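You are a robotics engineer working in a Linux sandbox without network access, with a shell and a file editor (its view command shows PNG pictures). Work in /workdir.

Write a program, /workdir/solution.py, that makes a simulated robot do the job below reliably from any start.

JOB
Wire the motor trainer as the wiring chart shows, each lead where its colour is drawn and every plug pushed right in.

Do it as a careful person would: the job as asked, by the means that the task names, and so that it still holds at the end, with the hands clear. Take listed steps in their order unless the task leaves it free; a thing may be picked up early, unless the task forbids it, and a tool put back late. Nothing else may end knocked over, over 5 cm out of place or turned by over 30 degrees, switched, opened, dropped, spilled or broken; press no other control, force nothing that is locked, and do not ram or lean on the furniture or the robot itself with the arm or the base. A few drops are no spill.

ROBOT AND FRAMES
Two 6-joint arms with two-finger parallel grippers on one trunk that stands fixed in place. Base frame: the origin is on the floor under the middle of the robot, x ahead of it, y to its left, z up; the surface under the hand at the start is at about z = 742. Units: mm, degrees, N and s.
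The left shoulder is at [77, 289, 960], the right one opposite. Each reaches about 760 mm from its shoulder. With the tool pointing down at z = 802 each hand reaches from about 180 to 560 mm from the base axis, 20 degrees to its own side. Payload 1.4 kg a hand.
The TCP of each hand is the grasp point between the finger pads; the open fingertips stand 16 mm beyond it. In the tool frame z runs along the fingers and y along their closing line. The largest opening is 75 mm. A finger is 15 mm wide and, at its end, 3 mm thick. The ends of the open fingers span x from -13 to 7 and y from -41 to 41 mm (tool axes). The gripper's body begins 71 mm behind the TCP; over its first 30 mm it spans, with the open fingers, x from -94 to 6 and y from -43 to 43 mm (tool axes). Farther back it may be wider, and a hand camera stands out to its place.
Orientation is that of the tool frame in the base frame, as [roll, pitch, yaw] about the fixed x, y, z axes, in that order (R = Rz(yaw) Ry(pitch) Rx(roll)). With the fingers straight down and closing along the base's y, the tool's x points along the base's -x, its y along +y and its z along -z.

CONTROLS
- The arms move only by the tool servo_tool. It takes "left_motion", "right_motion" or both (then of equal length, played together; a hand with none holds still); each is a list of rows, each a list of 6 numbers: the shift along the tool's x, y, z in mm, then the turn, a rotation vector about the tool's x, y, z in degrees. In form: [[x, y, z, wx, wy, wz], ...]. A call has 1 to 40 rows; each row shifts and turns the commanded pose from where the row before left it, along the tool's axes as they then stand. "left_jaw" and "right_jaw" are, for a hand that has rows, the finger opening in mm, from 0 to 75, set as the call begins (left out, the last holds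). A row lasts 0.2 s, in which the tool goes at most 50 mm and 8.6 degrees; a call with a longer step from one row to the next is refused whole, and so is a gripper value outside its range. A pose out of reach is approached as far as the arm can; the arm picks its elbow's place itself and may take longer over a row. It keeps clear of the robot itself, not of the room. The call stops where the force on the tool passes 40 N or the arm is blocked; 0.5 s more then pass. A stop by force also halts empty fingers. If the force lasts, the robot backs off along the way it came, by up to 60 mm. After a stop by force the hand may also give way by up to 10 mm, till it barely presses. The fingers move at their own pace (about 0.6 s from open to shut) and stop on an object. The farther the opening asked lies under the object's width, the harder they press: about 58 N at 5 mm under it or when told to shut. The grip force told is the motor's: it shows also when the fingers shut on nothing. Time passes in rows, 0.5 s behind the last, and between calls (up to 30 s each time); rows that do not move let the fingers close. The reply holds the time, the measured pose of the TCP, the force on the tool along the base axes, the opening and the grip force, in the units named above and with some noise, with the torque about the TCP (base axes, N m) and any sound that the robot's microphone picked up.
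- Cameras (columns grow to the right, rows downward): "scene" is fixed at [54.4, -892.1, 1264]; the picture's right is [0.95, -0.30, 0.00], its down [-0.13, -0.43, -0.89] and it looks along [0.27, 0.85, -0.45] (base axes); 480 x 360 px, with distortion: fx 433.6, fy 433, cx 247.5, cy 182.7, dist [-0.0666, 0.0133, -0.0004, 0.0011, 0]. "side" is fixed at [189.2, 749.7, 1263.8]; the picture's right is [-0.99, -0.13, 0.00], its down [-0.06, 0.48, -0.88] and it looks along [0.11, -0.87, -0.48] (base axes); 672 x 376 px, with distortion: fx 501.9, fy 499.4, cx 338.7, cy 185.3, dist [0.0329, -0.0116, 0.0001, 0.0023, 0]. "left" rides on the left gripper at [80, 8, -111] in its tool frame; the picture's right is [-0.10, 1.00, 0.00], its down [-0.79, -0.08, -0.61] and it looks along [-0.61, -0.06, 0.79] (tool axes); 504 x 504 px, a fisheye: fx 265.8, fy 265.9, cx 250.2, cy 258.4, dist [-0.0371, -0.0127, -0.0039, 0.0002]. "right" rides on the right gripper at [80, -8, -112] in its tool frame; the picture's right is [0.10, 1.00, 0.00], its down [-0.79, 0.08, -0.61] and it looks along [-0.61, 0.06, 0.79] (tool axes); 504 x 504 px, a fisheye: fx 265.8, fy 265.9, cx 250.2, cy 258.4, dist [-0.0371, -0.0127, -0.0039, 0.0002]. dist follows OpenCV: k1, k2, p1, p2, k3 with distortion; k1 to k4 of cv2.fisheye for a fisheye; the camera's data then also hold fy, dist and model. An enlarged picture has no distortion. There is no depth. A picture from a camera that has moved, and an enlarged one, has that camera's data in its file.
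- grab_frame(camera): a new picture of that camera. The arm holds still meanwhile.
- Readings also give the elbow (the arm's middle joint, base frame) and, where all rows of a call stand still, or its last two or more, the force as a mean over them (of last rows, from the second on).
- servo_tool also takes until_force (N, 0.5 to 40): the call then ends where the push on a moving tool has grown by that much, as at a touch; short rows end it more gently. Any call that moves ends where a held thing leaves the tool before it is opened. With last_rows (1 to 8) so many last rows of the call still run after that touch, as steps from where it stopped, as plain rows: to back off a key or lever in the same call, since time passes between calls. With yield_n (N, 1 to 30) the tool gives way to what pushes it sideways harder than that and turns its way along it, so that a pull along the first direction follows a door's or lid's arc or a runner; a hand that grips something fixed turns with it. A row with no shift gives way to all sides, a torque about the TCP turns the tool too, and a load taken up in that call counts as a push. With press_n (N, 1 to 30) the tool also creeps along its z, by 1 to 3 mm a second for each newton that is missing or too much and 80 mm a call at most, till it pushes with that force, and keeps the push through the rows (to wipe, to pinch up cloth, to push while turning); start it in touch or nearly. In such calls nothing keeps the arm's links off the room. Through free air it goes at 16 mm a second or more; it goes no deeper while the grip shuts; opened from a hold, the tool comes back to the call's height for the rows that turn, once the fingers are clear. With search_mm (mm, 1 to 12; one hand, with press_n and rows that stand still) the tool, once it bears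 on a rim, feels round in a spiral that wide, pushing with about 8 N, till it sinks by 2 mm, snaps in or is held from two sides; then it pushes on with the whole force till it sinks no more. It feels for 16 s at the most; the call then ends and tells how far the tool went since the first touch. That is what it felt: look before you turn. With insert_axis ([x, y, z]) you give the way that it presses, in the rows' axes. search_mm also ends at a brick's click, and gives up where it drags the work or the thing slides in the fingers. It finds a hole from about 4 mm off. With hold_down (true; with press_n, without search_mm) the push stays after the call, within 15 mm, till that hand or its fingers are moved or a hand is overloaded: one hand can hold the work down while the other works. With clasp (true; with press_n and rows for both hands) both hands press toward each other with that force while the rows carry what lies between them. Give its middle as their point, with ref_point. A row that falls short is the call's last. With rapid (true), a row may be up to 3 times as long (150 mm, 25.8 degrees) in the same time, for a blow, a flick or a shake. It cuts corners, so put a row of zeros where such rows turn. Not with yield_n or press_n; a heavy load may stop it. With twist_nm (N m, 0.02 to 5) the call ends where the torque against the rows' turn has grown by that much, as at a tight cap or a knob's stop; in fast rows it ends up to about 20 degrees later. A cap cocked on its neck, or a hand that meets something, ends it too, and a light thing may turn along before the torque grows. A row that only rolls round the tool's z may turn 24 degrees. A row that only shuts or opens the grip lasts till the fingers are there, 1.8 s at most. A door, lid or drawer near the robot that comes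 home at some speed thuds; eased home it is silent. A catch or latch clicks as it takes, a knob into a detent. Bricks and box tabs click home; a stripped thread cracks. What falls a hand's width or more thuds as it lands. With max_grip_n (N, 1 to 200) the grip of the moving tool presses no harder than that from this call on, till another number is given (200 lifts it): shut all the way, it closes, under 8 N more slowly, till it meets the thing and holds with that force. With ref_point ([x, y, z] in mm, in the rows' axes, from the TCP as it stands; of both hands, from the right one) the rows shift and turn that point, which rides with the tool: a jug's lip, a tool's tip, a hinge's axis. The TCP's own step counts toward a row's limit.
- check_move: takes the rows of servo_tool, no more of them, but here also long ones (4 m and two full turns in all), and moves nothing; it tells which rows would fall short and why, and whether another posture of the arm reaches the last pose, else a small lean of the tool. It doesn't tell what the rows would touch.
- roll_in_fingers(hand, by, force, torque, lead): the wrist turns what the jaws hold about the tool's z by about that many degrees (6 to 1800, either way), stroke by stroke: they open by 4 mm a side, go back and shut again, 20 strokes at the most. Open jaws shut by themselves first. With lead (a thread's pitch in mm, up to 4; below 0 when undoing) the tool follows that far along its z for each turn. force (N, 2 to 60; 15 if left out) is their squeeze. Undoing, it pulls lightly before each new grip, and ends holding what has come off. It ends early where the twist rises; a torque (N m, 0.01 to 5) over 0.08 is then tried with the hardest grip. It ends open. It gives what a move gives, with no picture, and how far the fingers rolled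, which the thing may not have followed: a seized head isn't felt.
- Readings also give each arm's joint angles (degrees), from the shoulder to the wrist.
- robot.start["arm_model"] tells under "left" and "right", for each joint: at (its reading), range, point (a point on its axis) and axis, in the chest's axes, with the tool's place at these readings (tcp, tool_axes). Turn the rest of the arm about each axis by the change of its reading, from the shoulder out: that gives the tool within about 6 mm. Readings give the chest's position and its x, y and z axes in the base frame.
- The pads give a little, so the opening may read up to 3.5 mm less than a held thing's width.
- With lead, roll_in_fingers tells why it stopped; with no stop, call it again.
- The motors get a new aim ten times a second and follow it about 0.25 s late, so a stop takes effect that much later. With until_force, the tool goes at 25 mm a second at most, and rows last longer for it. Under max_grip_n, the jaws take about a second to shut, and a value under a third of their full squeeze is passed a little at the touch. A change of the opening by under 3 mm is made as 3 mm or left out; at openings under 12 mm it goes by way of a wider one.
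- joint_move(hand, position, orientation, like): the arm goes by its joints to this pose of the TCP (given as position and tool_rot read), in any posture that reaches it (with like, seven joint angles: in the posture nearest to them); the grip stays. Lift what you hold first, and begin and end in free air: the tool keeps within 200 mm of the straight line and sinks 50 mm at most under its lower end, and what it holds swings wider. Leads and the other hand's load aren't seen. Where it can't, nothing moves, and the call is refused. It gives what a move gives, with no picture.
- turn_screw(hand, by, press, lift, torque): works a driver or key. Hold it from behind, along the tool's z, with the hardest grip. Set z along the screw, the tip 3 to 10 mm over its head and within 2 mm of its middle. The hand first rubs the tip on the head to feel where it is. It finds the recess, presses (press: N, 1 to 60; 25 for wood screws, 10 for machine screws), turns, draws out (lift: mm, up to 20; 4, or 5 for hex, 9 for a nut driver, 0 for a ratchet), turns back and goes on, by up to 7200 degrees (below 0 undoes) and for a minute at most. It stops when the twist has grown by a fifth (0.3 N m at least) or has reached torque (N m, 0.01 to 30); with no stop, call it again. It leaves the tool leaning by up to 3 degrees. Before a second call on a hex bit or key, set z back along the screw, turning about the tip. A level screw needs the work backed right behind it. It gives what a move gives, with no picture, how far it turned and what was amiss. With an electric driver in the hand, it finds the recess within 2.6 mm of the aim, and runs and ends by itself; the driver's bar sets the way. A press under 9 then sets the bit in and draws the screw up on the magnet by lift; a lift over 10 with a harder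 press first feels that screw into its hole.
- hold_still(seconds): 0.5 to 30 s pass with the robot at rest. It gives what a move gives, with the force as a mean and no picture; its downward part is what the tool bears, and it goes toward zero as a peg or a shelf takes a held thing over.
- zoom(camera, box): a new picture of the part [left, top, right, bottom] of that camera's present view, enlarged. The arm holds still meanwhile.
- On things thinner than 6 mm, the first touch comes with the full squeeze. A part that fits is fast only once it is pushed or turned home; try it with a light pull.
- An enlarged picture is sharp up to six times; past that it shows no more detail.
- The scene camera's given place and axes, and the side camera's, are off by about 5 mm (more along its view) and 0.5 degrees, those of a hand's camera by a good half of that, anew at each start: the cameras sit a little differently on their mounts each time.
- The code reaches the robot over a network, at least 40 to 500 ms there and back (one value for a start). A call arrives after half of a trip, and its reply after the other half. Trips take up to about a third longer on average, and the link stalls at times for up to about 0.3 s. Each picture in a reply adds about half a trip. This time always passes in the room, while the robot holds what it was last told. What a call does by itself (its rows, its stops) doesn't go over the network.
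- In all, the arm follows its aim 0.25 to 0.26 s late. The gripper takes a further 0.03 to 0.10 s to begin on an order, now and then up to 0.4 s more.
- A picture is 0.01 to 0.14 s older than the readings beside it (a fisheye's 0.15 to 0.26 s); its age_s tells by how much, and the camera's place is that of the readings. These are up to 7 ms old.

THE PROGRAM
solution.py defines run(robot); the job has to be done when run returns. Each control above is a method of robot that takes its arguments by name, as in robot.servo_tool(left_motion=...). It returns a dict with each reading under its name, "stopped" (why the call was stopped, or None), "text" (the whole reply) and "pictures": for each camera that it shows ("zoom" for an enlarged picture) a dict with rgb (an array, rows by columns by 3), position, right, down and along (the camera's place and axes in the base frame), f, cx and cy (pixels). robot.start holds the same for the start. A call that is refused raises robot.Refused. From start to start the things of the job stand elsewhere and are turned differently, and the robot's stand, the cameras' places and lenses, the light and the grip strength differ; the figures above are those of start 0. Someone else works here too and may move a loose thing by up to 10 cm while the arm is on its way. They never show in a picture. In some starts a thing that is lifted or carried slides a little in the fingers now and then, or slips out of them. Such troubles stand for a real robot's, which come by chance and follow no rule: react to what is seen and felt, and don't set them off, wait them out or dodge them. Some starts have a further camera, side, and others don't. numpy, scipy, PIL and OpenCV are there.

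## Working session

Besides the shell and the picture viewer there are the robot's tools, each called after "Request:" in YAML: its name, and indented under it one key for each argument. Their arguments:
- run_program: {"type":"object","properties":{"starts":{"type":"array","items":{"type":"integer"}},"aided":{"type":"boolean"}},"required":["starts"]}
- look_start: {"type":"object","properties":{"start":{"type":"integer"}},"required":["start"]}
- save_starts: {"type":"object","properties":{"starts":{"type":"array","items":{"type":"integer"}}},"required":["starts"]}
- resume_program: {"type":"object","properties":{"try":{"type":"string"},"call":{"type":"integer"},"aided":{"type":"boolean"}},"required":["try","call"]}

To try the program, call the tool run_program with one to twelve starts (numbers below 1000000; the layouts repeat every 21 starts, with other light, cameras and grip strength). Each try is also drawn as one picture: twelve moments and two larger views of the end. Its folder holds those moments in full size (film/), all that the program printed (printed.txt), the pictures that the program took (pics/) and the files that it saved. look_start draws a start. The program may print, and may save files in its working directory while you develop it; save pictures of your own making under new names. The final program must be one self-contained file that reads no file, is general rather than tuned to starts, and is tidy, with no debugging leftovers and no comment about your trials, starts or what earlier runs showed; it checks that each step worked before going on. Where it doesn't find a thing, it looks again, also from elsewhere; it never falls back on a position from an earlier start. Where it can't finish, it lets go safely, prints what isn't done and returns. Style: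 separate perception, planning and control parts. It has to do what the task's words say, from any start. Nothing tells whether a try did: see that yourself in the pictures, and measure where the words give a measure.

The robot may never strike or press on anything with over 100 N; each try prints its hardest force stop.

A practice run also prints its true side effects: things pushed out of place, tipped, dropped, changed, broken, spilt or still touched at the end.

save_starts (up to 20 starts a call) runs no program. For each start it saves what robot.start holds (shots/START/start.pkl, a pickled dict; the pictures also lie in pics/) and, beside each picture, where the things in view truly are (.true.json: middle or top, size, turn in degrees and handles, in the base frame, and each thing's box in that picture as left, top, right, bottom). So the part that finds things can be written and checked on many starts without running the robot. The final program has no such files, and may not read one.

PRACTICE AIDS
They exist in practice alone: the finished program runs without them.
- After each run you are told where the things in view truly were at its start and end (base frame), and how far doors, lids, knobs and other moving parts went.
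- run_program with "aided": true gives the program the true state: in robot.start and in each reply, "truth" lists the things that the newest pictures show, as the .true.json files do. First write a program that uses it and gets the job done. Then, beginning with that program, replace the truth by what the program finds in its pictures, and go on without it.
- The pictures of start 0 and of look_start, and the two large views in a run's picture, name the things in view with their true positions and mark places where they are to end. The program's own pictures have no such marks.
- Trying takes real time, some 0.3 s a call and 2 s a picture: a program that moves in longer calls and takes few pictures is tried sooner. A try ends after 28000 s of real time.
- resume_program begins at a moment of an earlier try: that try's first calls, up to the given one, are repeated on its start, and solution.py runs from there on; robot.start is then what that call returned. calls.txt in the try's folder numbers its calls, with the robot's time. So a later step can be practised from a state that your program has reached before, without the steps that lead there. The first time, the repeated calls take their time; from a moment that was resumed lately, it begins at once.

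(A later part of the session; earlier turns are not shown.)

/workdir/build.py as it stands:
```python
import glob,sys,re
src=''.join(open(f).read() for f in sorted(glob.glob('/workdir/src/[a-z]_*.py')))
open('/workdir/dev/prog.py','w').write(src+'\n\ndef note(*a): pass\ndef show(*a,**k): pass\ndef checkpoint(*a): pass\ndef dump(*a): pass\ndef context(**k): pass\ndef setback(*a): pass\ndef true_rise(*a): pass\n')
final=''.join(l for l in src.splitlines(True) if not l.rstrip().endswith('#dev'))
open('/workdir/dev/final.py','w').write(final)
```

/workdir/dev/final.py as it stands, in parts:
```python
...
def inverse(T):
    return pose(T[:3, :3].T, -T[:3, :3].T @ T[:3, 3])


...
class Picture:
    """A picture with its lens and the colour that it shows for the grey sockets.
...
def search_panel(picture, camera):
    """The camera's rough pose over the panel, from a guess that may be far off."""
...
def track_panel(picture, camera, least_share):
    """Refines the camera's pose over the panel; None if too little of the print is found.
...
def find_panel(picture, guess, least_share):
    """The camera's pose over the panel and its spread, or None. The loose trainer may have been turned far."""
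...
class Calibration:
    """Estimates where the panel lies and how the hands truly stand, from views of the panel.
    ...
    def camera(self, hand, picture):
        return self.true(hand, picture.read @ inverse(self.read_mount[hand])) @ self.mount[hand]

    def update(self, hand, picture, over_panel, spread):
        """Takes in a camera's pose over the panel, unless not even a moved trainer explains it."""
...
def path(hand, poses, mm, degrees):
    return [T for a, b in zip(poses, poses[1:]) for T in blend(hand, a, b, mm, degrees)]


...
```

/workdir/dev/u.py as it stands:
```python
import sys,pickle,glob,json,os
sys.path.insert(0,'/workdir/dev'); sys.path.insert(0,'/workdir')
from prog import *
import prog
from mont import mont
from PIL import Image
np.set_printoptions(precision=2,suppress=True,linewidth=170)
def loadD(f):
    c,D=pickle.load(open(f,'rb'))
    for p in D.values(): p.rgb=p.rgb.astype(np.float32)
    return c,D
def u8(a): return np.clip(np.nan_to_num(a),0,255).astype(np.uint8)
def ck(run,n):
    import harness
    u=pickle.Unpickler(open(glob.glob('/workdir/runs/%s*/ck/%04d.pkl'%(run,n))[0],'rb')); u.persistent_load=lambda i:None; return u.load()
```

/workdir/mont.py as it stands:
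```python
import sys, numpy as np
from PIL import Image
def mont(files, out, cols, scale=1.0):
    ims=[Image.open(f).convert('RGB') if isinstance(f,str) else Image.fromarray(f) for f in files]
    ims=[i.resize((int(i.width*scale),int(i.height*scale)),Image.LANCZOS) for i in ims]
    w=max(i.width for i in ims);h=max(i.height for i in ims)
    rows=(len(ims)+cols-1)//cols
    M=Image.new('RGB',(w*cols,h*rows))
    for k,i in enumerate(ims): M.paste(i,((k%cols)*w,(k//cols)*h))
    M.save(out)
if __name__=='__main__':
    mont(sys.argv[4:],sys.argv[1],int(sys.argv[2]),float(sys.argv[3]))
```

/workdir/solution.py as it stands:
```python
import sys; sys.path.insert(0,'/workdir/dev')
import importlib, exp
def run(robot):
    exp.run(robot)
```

```bash
cd /workdir/dev; nproc; cat > t88.py <<'EOF'
from u import *
import time
from multiprocessing import Pool
st=pickle.load(open('/workdir/shots/0/start.pkl','rb'))
def load(f):
    d=json.load(open(f[:-4]+'.json')); d['rgb']=np.array(Image.open(f).convert('RGB')); return d
def one(r):
    cv2.setNumThreads(1)
    F=sorted(glob.glob(r+'/pics/*.png'),key=lambda f:int(os.path.basename(f).split('_')[0]))
    F=[f for f in F if not os.path.basename(f).startswith('000') and 'zoom' not in f]
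    cal=Calibration(st); out=[]; n=0; t=0
    for f in F:
        hand=f.split('_')[-1][:-4]; p=Picture(load(f)); g=inverse(cal.panel)@cal.camera(hand,p)
        seen=track_panel(p,g,0.45) or track_panel(p,search_panel(p,g),0.65); wide=False
        if not seen:
            n+=1; t0=time.time(); seen=find_panel(p,g,0.45); t+=time.time()-t0; wide=seen is not None
        s0=cal.state[-3:].copy(); ok=seen is not None and cal.update(hand,p,*seen)
        if wide: out.append((os.path.basename(f),bool(ok),(cal.state[-3:]-s0).round().tolist()))
    return r[-3:],len(F),n,round(t/max(n,1),2),out
with Pool(4) as P:
    for x in P.imap(one,[r for r in sorted(glob.glob('/workdir/runs/04[89]_*')) if '171' not in r]): print(x,flush=True)
EOF
OMP_NUM_THREADS=1 OPENBLAS_NUM_THREADS=1 timeout 560 python3 t88.py
```

```text
2
('164', 99, 23, 1.33, [])
('168', 91, 17, 1.4, [])
('169', 239, 69, 1.41, [])
('170', 102, 27, 1.39, [])
('180', 119, 40, 1.44, [])
('183', 81, 16, 1.33, [])
('184', 109, 31, 1.49, [])
('185', 85, 16, 1.37, [])
('187', 92, 19, 1.35, [])
('188', 152, 16, 1.29, [])
('198', 88, 11, 1.33, [])
('199', 135, 18, 1.28, [])
('172', 167, 20, 1.3, [])
('173', 119, 20, 1.37, [])
('175', 83, 17, 1.31, [])
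('176', 116, 38, 1.39, [])
('179', 127, 44, 1.42, [])
('181', 83, 15, 1.35, [])
('182', 88, 19, 1.34, [])
('186', 118, 22, 1.47, [])
('189', 81, 19, 1.51, [])
('190', 112, 20, 1.33, [])
('191', 91, 22, 0.82, [])
```

```bash
cd /workdir; python3 build.py; python3 dev/lint.py dev/final.py; cp dev/prog.py dev/prog054.py; cp stub.py solution.py; cat solution.py; ls runs | tail -4
```

```text
unused globals []
unused members []
unknown attrs {'jac', 'fun', 'x'}
long [] lines 2291
import sys; sys.path.insert(0,'/workdir/dev')
import harness
def run(robot):
    harness.go(robot)
050_start171
051_start171
052_start171
053_start171
```

Request:
run_program:
  starts: [171,192,193,194,195,196,197,200,201,202,203,204]
  aided: false

```text
start 171: the program ran to its end; ended at 1355 s after 790 calls; force stops 0; side effects: none; picture: runs/054_start171/film.png
truly, at the start (base frame, mm): red patch lead middle [320.0, 318.0, 745.0]; red plug middle [308.0, 222.0, 748.0], turned 6.0 degrees; red plug middle [349.0, 226.0, 748.0], turned 6.0 degrees; black patch lead middle [421.0, 268.0, 745.0]; black plug middle [388.0, 177.0, 748.0], turned -6.0 degrees; black plug middle [429.0, 172.0, 748.0], turned 169.0 degrees; yellow patch lead middle [545.0, 288.0, 745.0]; yellow plug middle [499.0, 203.0, 748.0], turned -14.0 degrees; yellow plug middle [539.0, 192.0, 748.0], turned -14.0 degrees; green patch lead middle [377.0, -335.0, 746.0]; green plug middle [316.0, -252.0, 748.0], turned 25.0 degrees; green plug middle [359.0, -247.0, 748.0], turned 28.0 degrees; blue patch lead middle [429.0, -326.0, 746.0]; blue plug middle [400.0, -241.0, 748.0], turned -140.0 degrees; blue plug middle [438.0, -222.0, 748.0], turned -175.0 degrees; orange patch lead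 middle [515.0, -321.0, 745.0]
truly, at the end (base frame, mm): red patch lead middle [444.0, 9.0, 822.0]; red plug middle [457.0, -8.0, 803.0], turned 6.0 degrees; red plug middle [451.0, 88.0, 803.0], turned -134.0 degrees; black patch lead middle [460.0, 5.0, 834.0]; black plug middle [413.0, -5.0, 803.0], turned 84.0 degrees; black plug middle [448.0, 48.0, 803.0], turned -23.0 degrees; yellow patch lead middle [322.0, 42.0, 829.0]; yellow plug middle [353.0, -2.0, 803.0], turned -165.0 degrees; yellow plug middle [359.0, 94.0, 803.0], turned -85.0 degrees; green patch lead middle [371.0, -2.0, 848.0]; green plug middle [350.0, -48.0, 803.0], turned -28.0 degrees; green plug middle [356.0, 54.0, 803.0], turned -22.0 degrees; blue patch lead middle [384.0, -53.0, 846.0]; blue plug middle [454.0, -54.0, 803.0], turned 54.0 degrees; blue plug middle [347.0, -104.0, 803.0], turned -178.0 degrees; orange patch lead middle [384.0, -124.0, 881.0]

start 192: the program ran to its end; ended at 1783 s after 1082 calls; force stops 0; side effects: none; picture: runs/054_start192/film.png
truly, at the start (base frame, mm): red patch lead middle [320.0, 318.0, 745.0]; red plug middle [308.0, 222.0, 748.0], turned 6.0 degrees; red plug middle [349.0, 226.0, 748.0], turned 6.0 degrees; black patch lead middle [421.0, 268.0, 745.0]; black plug middle [388.0, 177.0, 748.0], turned -6.0 degrees; black plug middle [429.0, 172.0, 748.0], turned 169.0 degrees; yellow patch lead middle [545.0, 288.0, 745.0]; yellow plug middle [499.0, 203.0, 748.0], turned -14.0 degrees; yellow plug middle [539.0, 192.0, 748.0], turned -14.0 degrees; green patch lead middle [377.0, -335.0, 746.0]; green plug middle [316.0, -252.0, 748.0], turned 25.0 degrees; green plug middle [359.0, -247.0, 748.0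], turned 28.0 degrees; blue patch lead middle [429.0, -326.0, 746.0]; blue plug middle [400.0, -241.0, 748.0], turned -140.0 degrees; blue plug middle [438.0, -222.0, 748.0], turned -175.0 degrees; orange patch lead middle [515.0, -321.0, 745.0]
truly, at the end (base frame, mm): red patch lead middle [392.0, -64.0, 822.0]; red plug middle [396.0, -88.0, 803.0], turned 30.0 degrees; red plug middle [335.0, -13.0, 803.0], turned -97.0 degrees; black patch lead middle [406.0, -85.0, 830.0]; black plug middle [359.0, -112.0, 803.0], turned 130.0 degrees; black plug middle [356.0, -47.0, 803.0], turned -103.0 degrees; yellow patch lead middle [252.0, -118.0, 826.0]; yellow plug middle [308.0, -144.0, 803.0], turned -55.0 degrees; yellow plug middle [257.0, -63.0, 803.0], turned -48.0 degrees; green patch lead middle [371.0, -145.0, 822.0]; green plug middle [404.0, -188.0, 800.0], turned -155.0 degrees; green plug middle [279.0, -96.0, 803.0], turned -10.0 degrees; blue patch lead middle [342.0, -306.0, 820.0]; blue plug middle [363.0, -230.0, 803.0], turned -139.0 degrees; orange patch lead middle [515.0, -322.0, 745.0]; orange plug middle [520.0, -228.0, 748.0], turned 159.0 degrees

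start 193: the program ran to its end; ended at 1323 s after 780 calls; force stops 0; side effects: none; picture: runs/054_start193/film.png
truly, at the start (base frame, mm): red patch lead middle [311.0, 260.0, 745.0]; red plug middle [293.0, 164.0, 748.0], turned 3.0 degrees; red plug middle [335.0, 165.0, 748.0], turned 3.0 degrees; black patch lead middle [448.0, 214.0, 745.0]; black plug middle [405.0, 128.0, 748.0], turned -12.0 degrees; black plug middle [446.0, 118.0, 748.0], turned 163.0 degrees; yellow patch lead middle [525.0, 263.0, 745.0]; yellow plug middle [507.0, 167.0, 748.0], turned 3.0 degrees; yellow plug middle [549.0, 169.0, 748.0], turned 4.0 degrees; green patch lead middle [366.0, -405.0, 746.0]; green plug middle [321.0, -316.0, 748.0], turned 16.0 degrees; green plug middle [355.0, -312.0, 748.0], turned 18.0 degrees; blue patch lead middle [415.0, -380.0, 747.0]; blue plug middle [400.0, -286.0, 748.0], turned -1.0 degrees; blue plug middle [441.0, -285.0, 748.0], turned -5.0 degrees; orange patch lead middle [522.0, -422.0, 745.0]
truly, at the end (base frame, mm): red patch lead middle [513.0, -2.0, 854.0]; red plug middle [479.0, -57.0, 803.0], turned 150.0 degrees; red plug middle [462.0, 38.0, 803.0], turned -147.0 degrees; black patch lead middle [484.0, -45.0, 856.0]; black plug middle [435.0, -59.0, 803.0], turned 71.0 degrees; black plug middle [464.0, -2.0, 803.0], turned -7.0 degrees; yellow patch lead middle [346.0, -17.0, 874.0]; yellow plug middle [375.0, -62.0, 803.0], turned 133.0 degrees; yellow plug middle [370.0, 33.0, 803.0], turned -45.0 degrees; green patch lead middle [391.0, -42.0, 816.0]; green plug middle [372.0, -6.0, 803.0], turned -150.0 degrees; green plug middle [377.0, -108.0, 803.0], turned 26.0 degrees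; blue patch lead middle [422.0, -98.0, 848.0]; blue plug middle [481.0, -103.0, 803.0], turned -48.0 degrees; blue plug middle [380.0, -164.0, 803.0], turned -135.0 degrees; orange patch lead middle [388.0, -141.0, 867.0]

start 194: the program ran to its end; ended at 1207 s after 810 calls; force stops 0; side effects: none; picture: runs/054_start194/film.png
truly, at the start (base frame, mm): red patch lead middle [413.0, 271.0, 745.0]; red plug middle [416.0, 174.0, 748.0], turned 15.0 degrees; red plug middle [456.0, 184.0, 748.0], turned 15.0 degrees; black patch lead middle [527.0, 280.0, 745.0]; black plug middle [507.0, 186.0, 748.0], turned 2.0 degrees; black plug middle [549.0, 186.0, 748.0], turned 176.0 degrees; yellow patch lead middle [699.0, 265.0, 745.0]; yellow plug middle [665.0, 174.0, 748.0], turned -6.0 degrees; yellow plug middle [706.0, 168.0, 748.0], turned -6.0 degrees; green patch lead middle [457.0, -347.0, 747.0]; green plug middle [422.0, -255.0, 748.0], turned -170.0 degrees; green plug middle [462.0, -252.0, 748.0], turned -173.0 degrees; blue patch lead middle [508.0, -361.0, 746.0]; blue plug middle [497.0, -266.0, 748.0], turned 177.0 degrees; blue plug middle [539.0, -269.0, 748.0], turned 173.0 degrees; orange patch lead middle [605.0, -366.0, 745.0]
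truly, at the end (base frame, mm): red patch lead middle [525.0, 21.0, 818.0]; red plug middle [531.0, 86.0, 803.0], turned 46.0 degrees; red plug middle [554.0, -8.0, 803.0], turned 13.0 degrees; black patch lead middle [530.0, -15.0, 831.0]; black plug middle [511.0, -13.0, 803.0], turned -158.0 degrees; black plug middle [536.0, 46.0, 803.0], turned -9.0 degrees; yellow patch lead middle [405.0, 14.0, 851.0]; yellow plug middle [439.0, 75.0, 803.0], turned -46.0 degrees; yellow plug middle [451.0, -20.0, 803.0], turned -28.0 degrees; green patch lead middle [414.0, 1.0, 861.0]; green plug middle [456.0, -66.0, 803.0], turned -59.0 degrees; green plug middle [444.0, 35.0, 803.0], turned -115.0 degrees; blue patch lead middle [483.0, -51.0, 847.0]; blue plug middle [463.0, -121.0, 803.0], turned -166.0 degrees; blue plug middle [560.0, -53.0, 803.0], turned 144.0 degrees; orange patch lead middle [457.0, -94.0, 848.0]

start 195: the program ran to its end; ended at 1333 s after 851 calls; force stops 0; side effects: none; picture: runs/054_start195/film.png
truly, at the start (base frame, mm): red patch lead middle [325.0, 331.0, 745.0]; red plug middle [326.0, 234.0, 748.0], turned 14.0 degrees; red plug middle [367.0, 243.0, 748.0], turned 14.0 degrees; black patch lead middle [442.0, 333.0, 745.0]; black plug middle [408.0, 243.0, 748.0], turned -6.0 degrees; black plug middle [450.0, 237.0, 748.0], turned 168.0 degrees; yellow patch lead middle [557.0, 331.0, 745.0]; yellow plug middle [517.0, 242.0, 748.0], turned -10.0 degrees; yellow plug middle [558.0, 234.0, 748.0], turned -10.0 degrees; green patch lead middle [389.0, -275.0, 746.0]; green plug middle [317.0, -211.0, 748.0], turned 36.0 degrees; green plug middle [350.0, -186.0, 748.0], turned 36.0 degrees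; blue patch lead middle [415.0, -285.0, 746.0]; blue plug middle [404.0, -188.0, 748.0], turned -175.0 degrees; blue plug middle [447.0, -194.0, 748.0], turned 174.0 degrees; orange patch lead middle [501.0, -320.0, 745.0]
truly, at the end (base frame, mm): red patch lead middle [515.0, 73.0, 819.0]; red plug middle [482.0, 36.0, 803.0], turned 2.0 degrees; red plug middle [480.0, 132.0, 803.0], turned -102.0 degrees; black patch lead middle [431.0, 62.0, 828.0]; black plug middle [438.0, 40.0, 803.0], turned 101.0 degrees; black plug middle [476.0, 93.0, 803.0], turned 143.0 degrees; yellow patch lead middle [347.0, 90.0, 843.0]; yellow plug middle [379.0, 46.0, 803.0], turned -167.0 degrees; yellow plug middle [388.0, 142.0, 803.0], turned -74.0 degrees; green patch lead middle [412.0, 71.0, 837.0]; green plug middle [384.0, 102.0, 803.0], turned -47.0 degrees; green plug middle [374.0, 0.0, 803.0], turned -20.0 degrees; blue patch lead middle [424.0, -11.0, 851.0]; blue plug middle [477.0, -10.0, 803.0], turned 36.0 degrees; blue plug middle [368.0, -55.0, 803.0], turned -160.0 degrees; orange patch lead middle [399.0, -52.0, 883.0]

start 196: the program ran to its end; ended at 1189 s after 813 calls; force stops 0; side effects: none; picture: runs/054_start196/film.png
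truly, at the start (base frame, mm): red patch lead middle [258.0, 338.0, 745.0]; red plug middle [235.0, 244.0, 748.0], turned -1.0 degrees; red plug middle [277.0, 243.0, 748.0], turned -1.0 degrees; black patch lead middle [361.0, 355.0, 745.0]; black plug middle [345.0, 260.0, 748.0], turned 5.0 degrees; black plug middle [386.0, 262.0, 748.0], turned 179.0 degrees; yellow patch lead middle [503.0, 325.0, 745.0]; yellow plug middle [468.0, 234.0, 748.0], turned -7.0 degrees; yellow plug middle [509.0, 228.0, 748.0], turned -7.0 degrees; green patch lead middle [312.0, -320.0, 745.0]; green plug middle [272.0, -232.0, 748.0], turned -169.0 degrees; green plug middle [313.0, -223.0, 748.0], turned 13.0 degrees; blue patch lead middle [401.0, -288.0, 745.0]; blue plug middle [361.0, -199.0, 748.0], turned 12.0 degrees; blue plug middle [402.0, -191.0, 748.0], turned -169.0 degrees; orange patch lead middle [479.0, -286.0, 745.0]
truly, at the end (base frame, mm): red patch lead middle [385.0, 57.0, 824.0]; red plug middle [406.0, 41.0, 803.0], turned 23.0 degrees; red plug middle [392.0, 137.0, 803.0], turned -133.0 degrees; black patch lead middle [385.0, 25.0, 831.0]; black plug middle [362.0, 40.0, 803.0], turned -104.0 degrees; black plug middle [393.0, 97.0, 803.0], turned -43.0 degrees; yellow patch lead middle [272.0, 85.0, 834.0]; yellow plug middle [302.0, 39.0, 803.0], turned 133.0 degrees; yellow plug middle [300.0, 135.0, 803.0], turned -56.0 degrees; green patch lead middle [264.0, 60.0, 861.0]; green plug middle [303.0, -7.0, 803.0], turned -29.0 degrees; green plug middle [301.0, 95.0, 803.0], turned -121.0 degrees; blue patch lead middle [339.0, 9.0, 846.0]; blue plug middle [304.0, -63.0, 803.0], turned -160.0 degrees; blue plug middle [407.0, -5.0, 803.0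], turned 99.0 degrees; orange patch lead middle [363.0, -48.0, 830.0]

start 197: the program ran to its end; ended at 1368 s after 852 calls; force stops 0; side effects: none; picture: runs/054_start197/film.png
truly, at the start (base frame, mm): red patch lead middle [248.0, 224.0, 745.0]; red plug middle [217.0, 132.0, 748.0], turned -5.0 degrees; red plug middle [259.0, 128.0, 748.0], turned -6.0 degrees; black patch lead middle [307.0, 225.0, 745.0]; black plug middle [299.0, 129.0, 748.0], turned 9.0 degrees; black plug middle [341.0, 135.0, 748.0], turned -176.0 degrees; yellow patch lead middle [431.0, 243.0, 745.0]; yellow plug middle [419.0, 147.0, 748.0], turned 7.0 degrees; yellow plug middle [460.0, 151.0, 748.0], turned 7.0 degrees; green patch lead middle [248.0, -383.0, 745.0]; green plug middle [226.0, -288.0, 748.0], turned 180.0 degrees; green plug middle [268.0, -288.0, 748.0], turned 2.0 degrees; blue patch lead middle [339.0, -406.0, 745.0]; blue plug middle [319.0, -311.0, 748.0], turned 0.0 degrees; blue plug middle [361.0, -311.0, 748.0], turned 179.0 degrees; orange patch lead middle [400.0, -369.0, 745.0]
truly, at the end (base frame, mm): red patch lead middle [415.0, 3.0, 856.0]; red plug middle [382.0, -53.0, 803.0], turned 168.0 degrees; red plug middle [366.0, 42.0, 803.0], turned -156.0 degrees; black patch lead middle [351.0, -15.0, 834.0]; black plug middle [368.0, 3.0, 803.0], turned 0.0 degrees; black plug middle [338.0, -55.0, 803.0], turned 144.0 degrees; yellow patch lead middle [240.0, -31.0, 841.0]; yellow plug middle [278.0, -58.0, 803.0], turned 84.0 degrees; yellow plug middle [274.0, 38.0, 803.0], turned -127.0 degrees; green patch lead middle [264.0, -62.0, 879.0]; green plug middle [281.0, -104.0, 803.0], turned -28.0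 degrees; green plug middle [276.0, -2.0, 803.0], turned -41.0 degrees; blue patch lead middle [320.0, -96.0, 840.0]; blue plug middle [385.0, -99.0, 803.0], turned -82.0 degrees; blue plug middle [284.0, -160.0, 803.0], turned -136.0 degrees; orange patch lead middle [320.0, -155.0, 883.0]

start 200: the program ran to its end; ended at 1372 s after 765 calls; force stops 0; side effects: none; picture: runs/054_start200/film.png
truly, at the start (base frame, mm): red patch lead middle [403.0, 345.0, 746.0]; red plug middle [342.0, 264.0, 748.0], turned 152.0 degrees; red plug middle [383.0, 256.0, 748.0], turned 151.0 degrees; black patch lead middle [456.0, 359.0, 746.0]; black plug middle [428.0, 269.0, 748.0], turned -3.0 degrees; black plug middle [465.0, 262.0, 748.0], turned -8.0 degrees; yellow patch lead middle [657.0, 315.0, 745.0]; yellow plug middle [601.0, 237.0, 748.0], turned -24.0 degrees; yellow plug middle [638.0, 218.0, 748.0], turned 146.0 degrees; green patch lead middle [362.0, -312.0, 745.0]; green plug middle [344.0, -217.0, 748.0], turned 177.0 degrees; green plug middle [386.0, -218.0, 748.0], turned -1.0 degrees; blue patch lead middle [497.0, -293.0, 745.0]; blue plug middle [445.0, -211.0, 748.0], turned 21.0 degrees; blue plug middle [485.0, -197.0, 748.0], turned -160.0 degrees; orange patch lead middle [599.0, -305.0, 745.0]
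truly, at the end (base frame, mm): red patch lead middle [574.0, 78.0, 849.0]; red plug middle [533.0, 31.0, 803.0], turned 104.0 degrees; red plug middle [527.0, 127.0, 803.0], turned -159.0 degrees; black patch lead middle [483.0, 24.0, 824.0]; black plug middle [489.0, 34.0, 803.0], turned -137.0 degrees; black plug middle [525.0, 87.0, 803.0], turned 170.0 degrees; yellow patch lead middle [398.0, 80.0, 821.0]; yellow plug middle [436.0, 133.0, 803.0], turned -93.0 degrees; yellow plug middle [429.0, 38.0, 803.0], turned 121.0 degrees; green patch lead middle [454.0, 72.0, 826.0]; green plug middle [433.0, 93.0, 803.0], turned 13.0 degrees; green plug middle [426.0, -8.0, 803.0], turned -36.0 degrees; blue patch lead middle [460.0, -6.0, 840.0]; blue plug middle [530.0, -15.0, 803.0], turned -42.0 degrees; blue plug middle [422.0, -64.0, 803.0], turned -144.0 degrees; orange patch lead middle [444.0, -54.0, 893.0]

start 201: the program ran to its end; ended at 1235 s after 768 calls; force stops 0; side effects: none; picture: runs/054_start201/film.png
truly, at the start (base frame, mm): red patch lead middle [197.0, 266.0, 745.0]; red plug middle [176.0, 171.0, 748.0], turned 0.0 degrees; red plug middle [218.0, 171.0, 748.0], turned 0.0 degrees; black patch lead middle [363.0, 288.0, 745.0]; black plug middle [295.0, 219.0, 748.0], turned -30.0 degrees; black plug middle [330.0, 197.0, 748.0], turned 144.0 degrees; yellow patch lead middle [456.0, 301.0, 745.0]; yellow plug middle [398.0, 223.0, 748.0], turned -23.0 degrees; yellow plug middle [436.0, 206.0, 748.0], turned -23.0 degrees; green patch lead middle [201.0, -336.0, 745.0]; green plug middle [206.0, -239.0, 748.0], turned 163.0 degrees; green plug middle [247.0, -251.0, 748.0], turned -15.0 degrees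; blue patch lead middle [350.0, -354.0, 746.0]; blue plug middle [308.0, -271.0, 748.0], turned 12.0 degrees; blue plug middle [343.0, -255.0, 748.0], turned 12.0 degrees; orange patch lead middle [382.0, -372.0, 746.0]
truly, at the end (base frame, mm): red patch lead middle [390.0, 15.0, 829.0]; red plug middle [361.0, -19.0, 803.0], turned -1.0 degrees; red plug middle [359.0, 78.0, 803.0], turned -142.0 degrees; black patch lead middle [297.0, 3.0, 825.0]; black plug middle [318.0, -14.0, 803.0], turned 1.0 degrees; black plug middle [355.0, 38.0, 803.0], turned -161.0 degrees; yellow patch lead middle [227.0, 35.0, 826.0]; yellow plug middle [258.0, -8.0, 803.0], turned -176.0 degrees; yellow plug middle [267.0, 87.0, 803.0], turned -77.0 degrees; green patch lead middle [252.0, 10.0, 831.0]; green plug middle [264.0, 47.0, 803.0], turned -122.0 degrees; green plug middle [253.0, -54.0, 803.0], turned -55.0 degrees; blue patch lead middle [294.0, -100.0, 840.0]; blue plug middle [357.0, -64.0, 803.0], turned 105.0 degrees; blue plug middle [248.0, -110.0, 803.0], turned -91.0 degrees; orange patch lead middle [270.0, -109.0, 845.0]

start 202: the program ran to its end; ended at 1320 s after 842 calls; force stops 0; side effects: none; picture: runs/054_start202/film.png
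truly, at the start (base frame, mm): red patch lead middle [330.0, 290.0, 745.0]; red plug middle [290.0, 202.0, 748.0], turned -11.0 degrees; red plug middle [331.0, 193.0, 748.0], turned -12.0 degrees; black patch lead middle [419.0, 300.0, 745.0]; black plug middle [376.0, 214.0, 748.0], turned -12.0 degrees; black plug middle [417.0, 203.0, 748.0], turned 162.0 degrees; yellow patch lead middle [539.0, 268.0, 745.0]; yellow plug middle [553.0, 172.0, 748.0], turned 22.0 degrees; yellow plug middle [592.0, 187.0, 748.0], turned 23.0 degrees; green patch lead middle [335.0, -317.0, 745.0]; green plug middle [295.0, -229.0, 748.0], turned -170.0 degrees; green plug middle [337.0, -221.0, 748.0], turned 10.0 degrees; blue patch lead middle [399.0, -341.0, 745.0]; blue plug middle [399.0, -247.0, 748.0], turned 170.0 degrees; blue plug middle [438.0, -251.0, 748.0], turned -11.0 degrees; orange patch lead middle [467.0, -350.0, 745.0]
truly, at the end (base frame, mm): red patch lead middle [459.0, 9.0, 820.0]; red plug middle [470.0, 87.0, 803.0], turned -4.0 degrees; red plug middle [478.0, -9.0, 803.0], turned 170.0 degrees; black patch lead middle [425.0, 35.0, 829.0]; black plug middle [434.0, -7.0, 803.0], turned -157.0 degrees; black plug middle [468.0, 47.0, 803.0], turned 37.0 degrees; yellow patch lead middle [419.0, 67.0, 850.0]; yellow plug middle [378.0, 91.0, 803.0], turned -139.0 degrees; yellow plug middle [374.0, -5.0, 803.0], turned -112.0 degrees; green patch lead middle [395.0, 26.0, 840.0]; green plug middle [376.0, 51.0, 803.0], turned 134.0 degrees; green plug middle [372.0, -51.0, 803.0], turned -41.0 degrees; blue patch lead middle [413.0, -114.0, 830.0]; blue plug middle [370.0, -107.0, 803.0], turned -37.0 degrees; blue plug middle [476.0, -55.0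, 803.0], turned 128.0 degrees; orange patch lead middle [390.0, -95.0, 882.0]

start 203: the program ran to its end; ended at 1074 s after 699 calls; force stops 0; side effects: none; picture: runs/054_start203/film.png
truly, at the start (base frame, mm): red patch lead middle [308.0, 398.0, 745.0]; red plug middle [278.0, 305.0, 748.0], turned -5.0 degrees; red plug middle [320.0, 301.0, 748.0], turned -5.0 degrees; black patch lead middle [372.0, 368.0, 745.0]; black plug middle [352.0, 273.0, 748.0], turned 1.0 degrees; black plug middle [394.0, 273.0, 748.0], turned 179.0 degrees; yellow patch lead middle [478.0, 417.0, 745.0]; yellow plug middle [442.0, 327.0, 748.0], turned -8.0 degrees; yellow plug middle [484.0, 320.0, 748.0], turned -7.0 degrees; green patch lead middle [296.0, -268.0, 745.0]; green plug middle [259.0, -178.0, 748.0], turned -172.0 degrees; green plug middle [301.0, -171.0, 748.0], turned 10.0 degrees; blue patch lead middle [378.0, -237.0, 745.0]; blue plug middle [359.0, -142.0, 748.0], turned -1.0 degrees; blue plug middle [401.0, -143.0, 748.0], turned 178.0 degrees; orange patch lead middle [478.0, -248.0, 745.0]
truly, at the end (base frame, mm): red patch lead middle [431.0, 115.0, 826.0]; red plug middle [410.0, 191.0, 803.0], turned -116.0 degrees; red plug middle [427.0, 96.0, 803.0], turned -77.0 degrees; black patch lead middle [433.0, 89.0, 854.0]; black plug middle [383.0, 93.0, 803.0], turned 93.0 degrees; black plug middle [412.0, 151.0, 803.0], turned -140.0 degrees; yellow patch lead middle [283.0, 132.0, 852.0]; yellow plug middle [323.0, 90.0, 803.0], turned 144.0 degrees; yellow plug middle [318.0, 186.0, 803.0], turned -45.0 degrees; green patch lead middle [290.0, 116.0, 863.0]; green plug middle [325.0, 44.0, 803.0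], turned -26.0 degrees; green plug middle [320.0, 146.0, 803.0], turned -123.0 degrees; blue patch lead middle [358.0, 51.0, 865.0]; blue plug middle [328.0, -12.0, 803.0], turned -23.0 degrees; blue plug middle [429.0, 50.0, 803.0], turned 153.0 degrees; orange patch lead middle [381.0, -18.0, 886.0]

start 204: the program ran to its end; ended at 2496 s after 1361 calls; force stops 0; side effects: mt console was pushed out of place; mt orange lead b is still touched; mt orange lead is still touched; picture: runs/054_start204/film.png
truly, at the start (base frame, mm): red patch lead middle [285.0, 281.0, 745.0]; red plug middle [270.0, 185.0, 748.0], turned 4.0 degrees; red plug middle [312.0, 187.0, 748.0], turned 4.0 degrees; black patch lead middle [404.0, 308.0, 745.0]; black plug middle [361.0, 221.0, 748.0], turned 154.0 degrees; black plug middle [402.0, 211.0, 748.0], turned -11.0 degrees; yellow patch lead middle [455.0, 312.0, 746.0]; yellow plug middle [450.0, 214.0, 748.0], turned 6.0 degrees; yellow plug middle [491.0, 222.0, 748.0], turned 13.0 degrees; green patch lead middle [247.0, -337.0, 745.0]; green plug middle [228.0, -242.0, 748.0], turned 178.0 degrees; green plug middle [270.0, -243.0, 748.0], turned -1.0 degrees; blue patch lead middle [333.0, -361.0, 745.0]; blue plug middle [326.0, -264.0, 748.0], turned -8.0 degrees; blue plug middle [368.0, -270.0, 748.0], turned 171.0 degrees; orange patch lead middle [427.0, -343.0, 745.0]
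truly, at the end (base frame, mm): red patch lead middle [368.0, -179.0, 822.0]; red plug middle [375.0, -117.0, 803.0], turned 51.0 degrees; red plug middle [390.0, -212.0, 803.0], turned -94.0 degrees; black patch lead middle [329.0, -210.0, 829.0]; black plug middle [346.0, -214.0, 805.0], turned 134.0 degrees; black plug middle [376.0, -157.0, 803.0], turned -4.0 degrees; yellow patch lead middle [274.0, -194.0, 814.0]; yellow plug middle [286.0, -216.0, 803.0], turned 150.0 degrees; yellow plug middle [283.0, -120.0, 803.0], turned -70.0 degrees; green patch lead middle [267.0, -194.0, 821.0]; green plug middle [284.0, -160.0, 803.0], turned 159.0 degrees; green plug middle [287.0, -262.0, 803.0], turned -32.0 degrees; blue patch lead middle [364.0, -311.0, 857.0]; blue plug middle [391.0, -258.0, 803.0], turned -173.0 degrees; blue plug middle [289.0, -318.0, 803.0], turned -10.0 degrees; orange patch lead middle [300.0, -365.0, 904.0]
```

```bash
cd /workdir; ./sm 054 | sed -E 's/ h-?[0-9]+ S/ S/g; s/\|[a-z]{3}@[0-9]+ S/S/g; s/<[0-9]+ REVIEW \{\}>//g' | cut -c1-1500
```

```text
## 054_start171 S0 |red@79 h16 UNPLUG h14 M S4 |bla@171 h19? S1 S6 S2 S8 S9(None) S3 S10 |blu@539 <558 !! plug isn't between fingers> |blu@560 <568 !! blue plug can't be reached> <581 HEARD pop> TOW S10 |blu@614 h18? S5 |ora@665 TOW S11 S7  <790 END real 2621 cpu 96>
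## 054_start192 S0 |red@76 h23 M S4 S1 S6 S2 |yel@298 h49? h24? S8 S9 |gre@403 <434 !! plug isn't between fingers> |gre@442 <474 !! no loose green plug is in sigh> <480 REVIEW {3: []}> <493 HEARD pop> TOW h14? h15? S9 |gre@529 <532 !! green plug can't be reached> <544 HEARD pop> TOW S9 |gre@577 h2 S3 |blu@641 TOW <675 HEARD pop> <675 stop the force on the tool > <683 stop the held thing left th> <683 !! plug isn't between fingers> |blu@694 <716 stop the held thing left th> <718 !! plug isn't between fingers> |blu@721 MOVED[-38.3 -51.5 21.9] 7 TOW <742 stop the force on the tool > h50? h-14? h-13? ALOFT h-14? <769 !! plug can't be made out in fing> |blu@774 MOVED[ -0.6 -51.9 13.8] 3 h-11? h-31? h-31? ALOFT h-29? <820 !! plug can't be made out in fing> |blu@831 h1? h2? h1? <862 !! no wall is in reach> |blu@874 h28 M M M UNPLUG h33 UNPLUG S10 |blu@1009 <1046 !! plug isn't between fingers> |ora@1048 <1057 !! arm is held back> |ora@1057 <1066 !! arm is held back> |ora@1066 DRAG <1073 !! arm is held back> |ora@1073 ... <1082 END real 3930 cpu 157>
## 054_start193 S0 S4 S1 S6 |yel@245 h22? h23? S2 S8 |gre@347 h12? S9 |gre@408 h8 S3 S10 |blu@515 <549 !! no loose blue plug is in sight> <559 REVIEW {5: [(None, False), (None, Fals> <570 HEARD pop> TOW S10 S5 S11 S7  <780 END real 2342 cpu 80>
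## 054_start194 |red@25 h15 S0 |red@78 h29 h29 M S4(None) |bla@144 h26 M S1 |bla@218 h22? h24? h24? M M h25 M S6 |yel@322 TOW S2 |yel@378 h29 M S8 S9 |gre@498 h31 M S3 S10 |blu@622 h21 S5 |ora@690 h18? h18? S11 S7  <810 END real 2434 cpu 76>
## 054_start195 S0 S4 |bla@133 h60? h24? h23? S1 |bla@190 h7? h7? h-16? ALOFT h-16? <237 !! plug can't be made out in fing> |bla@252 <289 !! no loose black plug is in sigh> <299 REVIEW {6: [(None, False), (None, Fals> <311 HEARD pop> TOW h27? S1 |bla@346 h9 h10? h8? ALOFT S6 S2 S8 S9(None) |gre@560 h33? h26? h26? S3 S10 |blu@674 h11? S5 |ora@725 h18? h19? S11(None) S7  <851 END real 2556 cpu 98>
## 054_start196 S0 S4 |bla@130 h38? h17? h18? S1 |bla@186 h16? h15 S6 |yel@245 h23? S2 S8 S9 |gre@405 h30 S3(None) S10 |blu@512 h53 M M M M M M h4? h8 M S5 |ora@662 TOW S11 |ora@716 <732 !! plug isn't between fingers> S7  <813 END real 2420 cpu 75>
## 054_start197 S0 S4 |bla@126 h20? S1 |bla@179 <192 stop the held thing left th> <194 !! plug isn't between fingers> |bla@207 <210 !! black plug can't be reached> <221 HEARD pop> TOW S1 |bla@253 h8? h3? h3? S6 |yel@328 h21? S2 |yel@382 h14? S8 CAUGHT S9 |gre@498 <504 !! green plug can't be reached> <514 HEARD pop> TOW S9(None) |gre@546 h15 M S3 S10 S5 |ora@719 h16 h16? h16? M S11 S7  <852 END real 2584 cpu 114>
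## 054_start200 S0(7.88)  |red@82 <96 HEARD thud> h25 S4 |bla@140 h18 S1 |bla@194 h12 S6(None) |yel@274 TOW S2 |yel@329 <346 !! plug isn't between fingers> S8 |gre@412 h17 S9 S3 S10 |blu@571 h28 h28? h27? S5 S11 S7  <765 END real 2581 cpu 84>
## 054_start201 S0 |red@85 h66 h23 S4 S1(None) S6 S2 S8 S9 |gre@409 <417 !! green plug can't be reached> <428 HEARD pop> TOW S9 |gre@460 h14 S3 S10 S5 |ora@617 h17 h16? h16? S11 S7  <768 END real 2386 cpu 92>
## 054_start202 |red@29 h20? h21? S0 |red@90 h-7? h25? S4 |bla@154 h19? h25? h29? ALOFT S1 |bla@220 h13 UNPLUG h13 M UNPLUG h14 h15? h16? M M M S6 |yel@378 TOW S2 |yel@433 h21 M S8 S9(None) S3(None) |blu@600 h19? S10 S5 |ora@708 h21? h21? h22? S11 |ora@767 h40? S7  <842 END real 2640 cpu 95>
## 054_start203 |red@25 h19 M S0 |red@88 h26? h6 S4 S1 S6 |yel@258 h21? h21? S2 S8 S9 |gre@413 h14? h28? S3 S10 S5 |ora@572 TOW S11 S7  <699 END real 2023 cpu 68>
## 054_start204 |red@25 h22? S0 S4 |bla@136 h17 M S1 |bla@197 h51? h7? S6 S2 S8 S9 |gre@409 h27 UNPLUG h27 M <484 TEXT row 8: the arm would meet the robot's body; short> <484 stop 484 STOP right None [ > UNPLUG h8? h5? h5? ALOFT CAUGHT CAUGHT CAUGHT CAUGHT CAUGHT CAUGHT CAUGHT CAUGHT <516 !! a lead has caught on hand> <518 TEXT row 7: joint 4 at its end (1 is at the shoulder);> <518 stop 518 STOP right None [ > |gre@520 MOVED[-22. -47.6 -12.4] 3 S3 S10 |blu@636 TURN S5 S11 |ora@757 <775 stop the held thing left th> <777 !! plug isn't between fingers> |ora@779 <806 !! plug isn't between fingers> TOW <834 HEARD pop, thud, thud, thud> <834 stop the force on the tool > MOVED[ -11.2 -160.8 27.6] 14 <835 !! plug isn't between fingers> <837 HEARD thud> |ora@838 TOW <871 HEARD thud> h30? h-12? h29? ALOFT h29? <894 !! plug can't be made out in fing> |ora@906 <936 stop the held thing left th>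 <938 !! plug isn't between fingers> |ora@941 <987 !! no wall is in reach> |ora@992 <1013 stop the held thing left th> <1013 !! plug isn't between fingers>  |ora@1039 h-18? h30? h42? ALOFT h2? <1086 !! plug can't be made out in fin> |ora@1101 h35 h37? h38 h79? h31 <1169 !! pin doesn't find its socket> |ora@1174 <1200 !! no wall is in reach> |ora@1205 h-5? h4? h-6 h5 S11 |ora@1295 <1336 !! no loose orange plug is in si> <1346 REVIEW {7: [(None, False), (None, Fal> TOW <1360 HEARD pop> <1360 stop the force on the tool > MOVED[-16.7 9.1 -4.9] 41 ... <1361 END real 6060 cpu 201>
```

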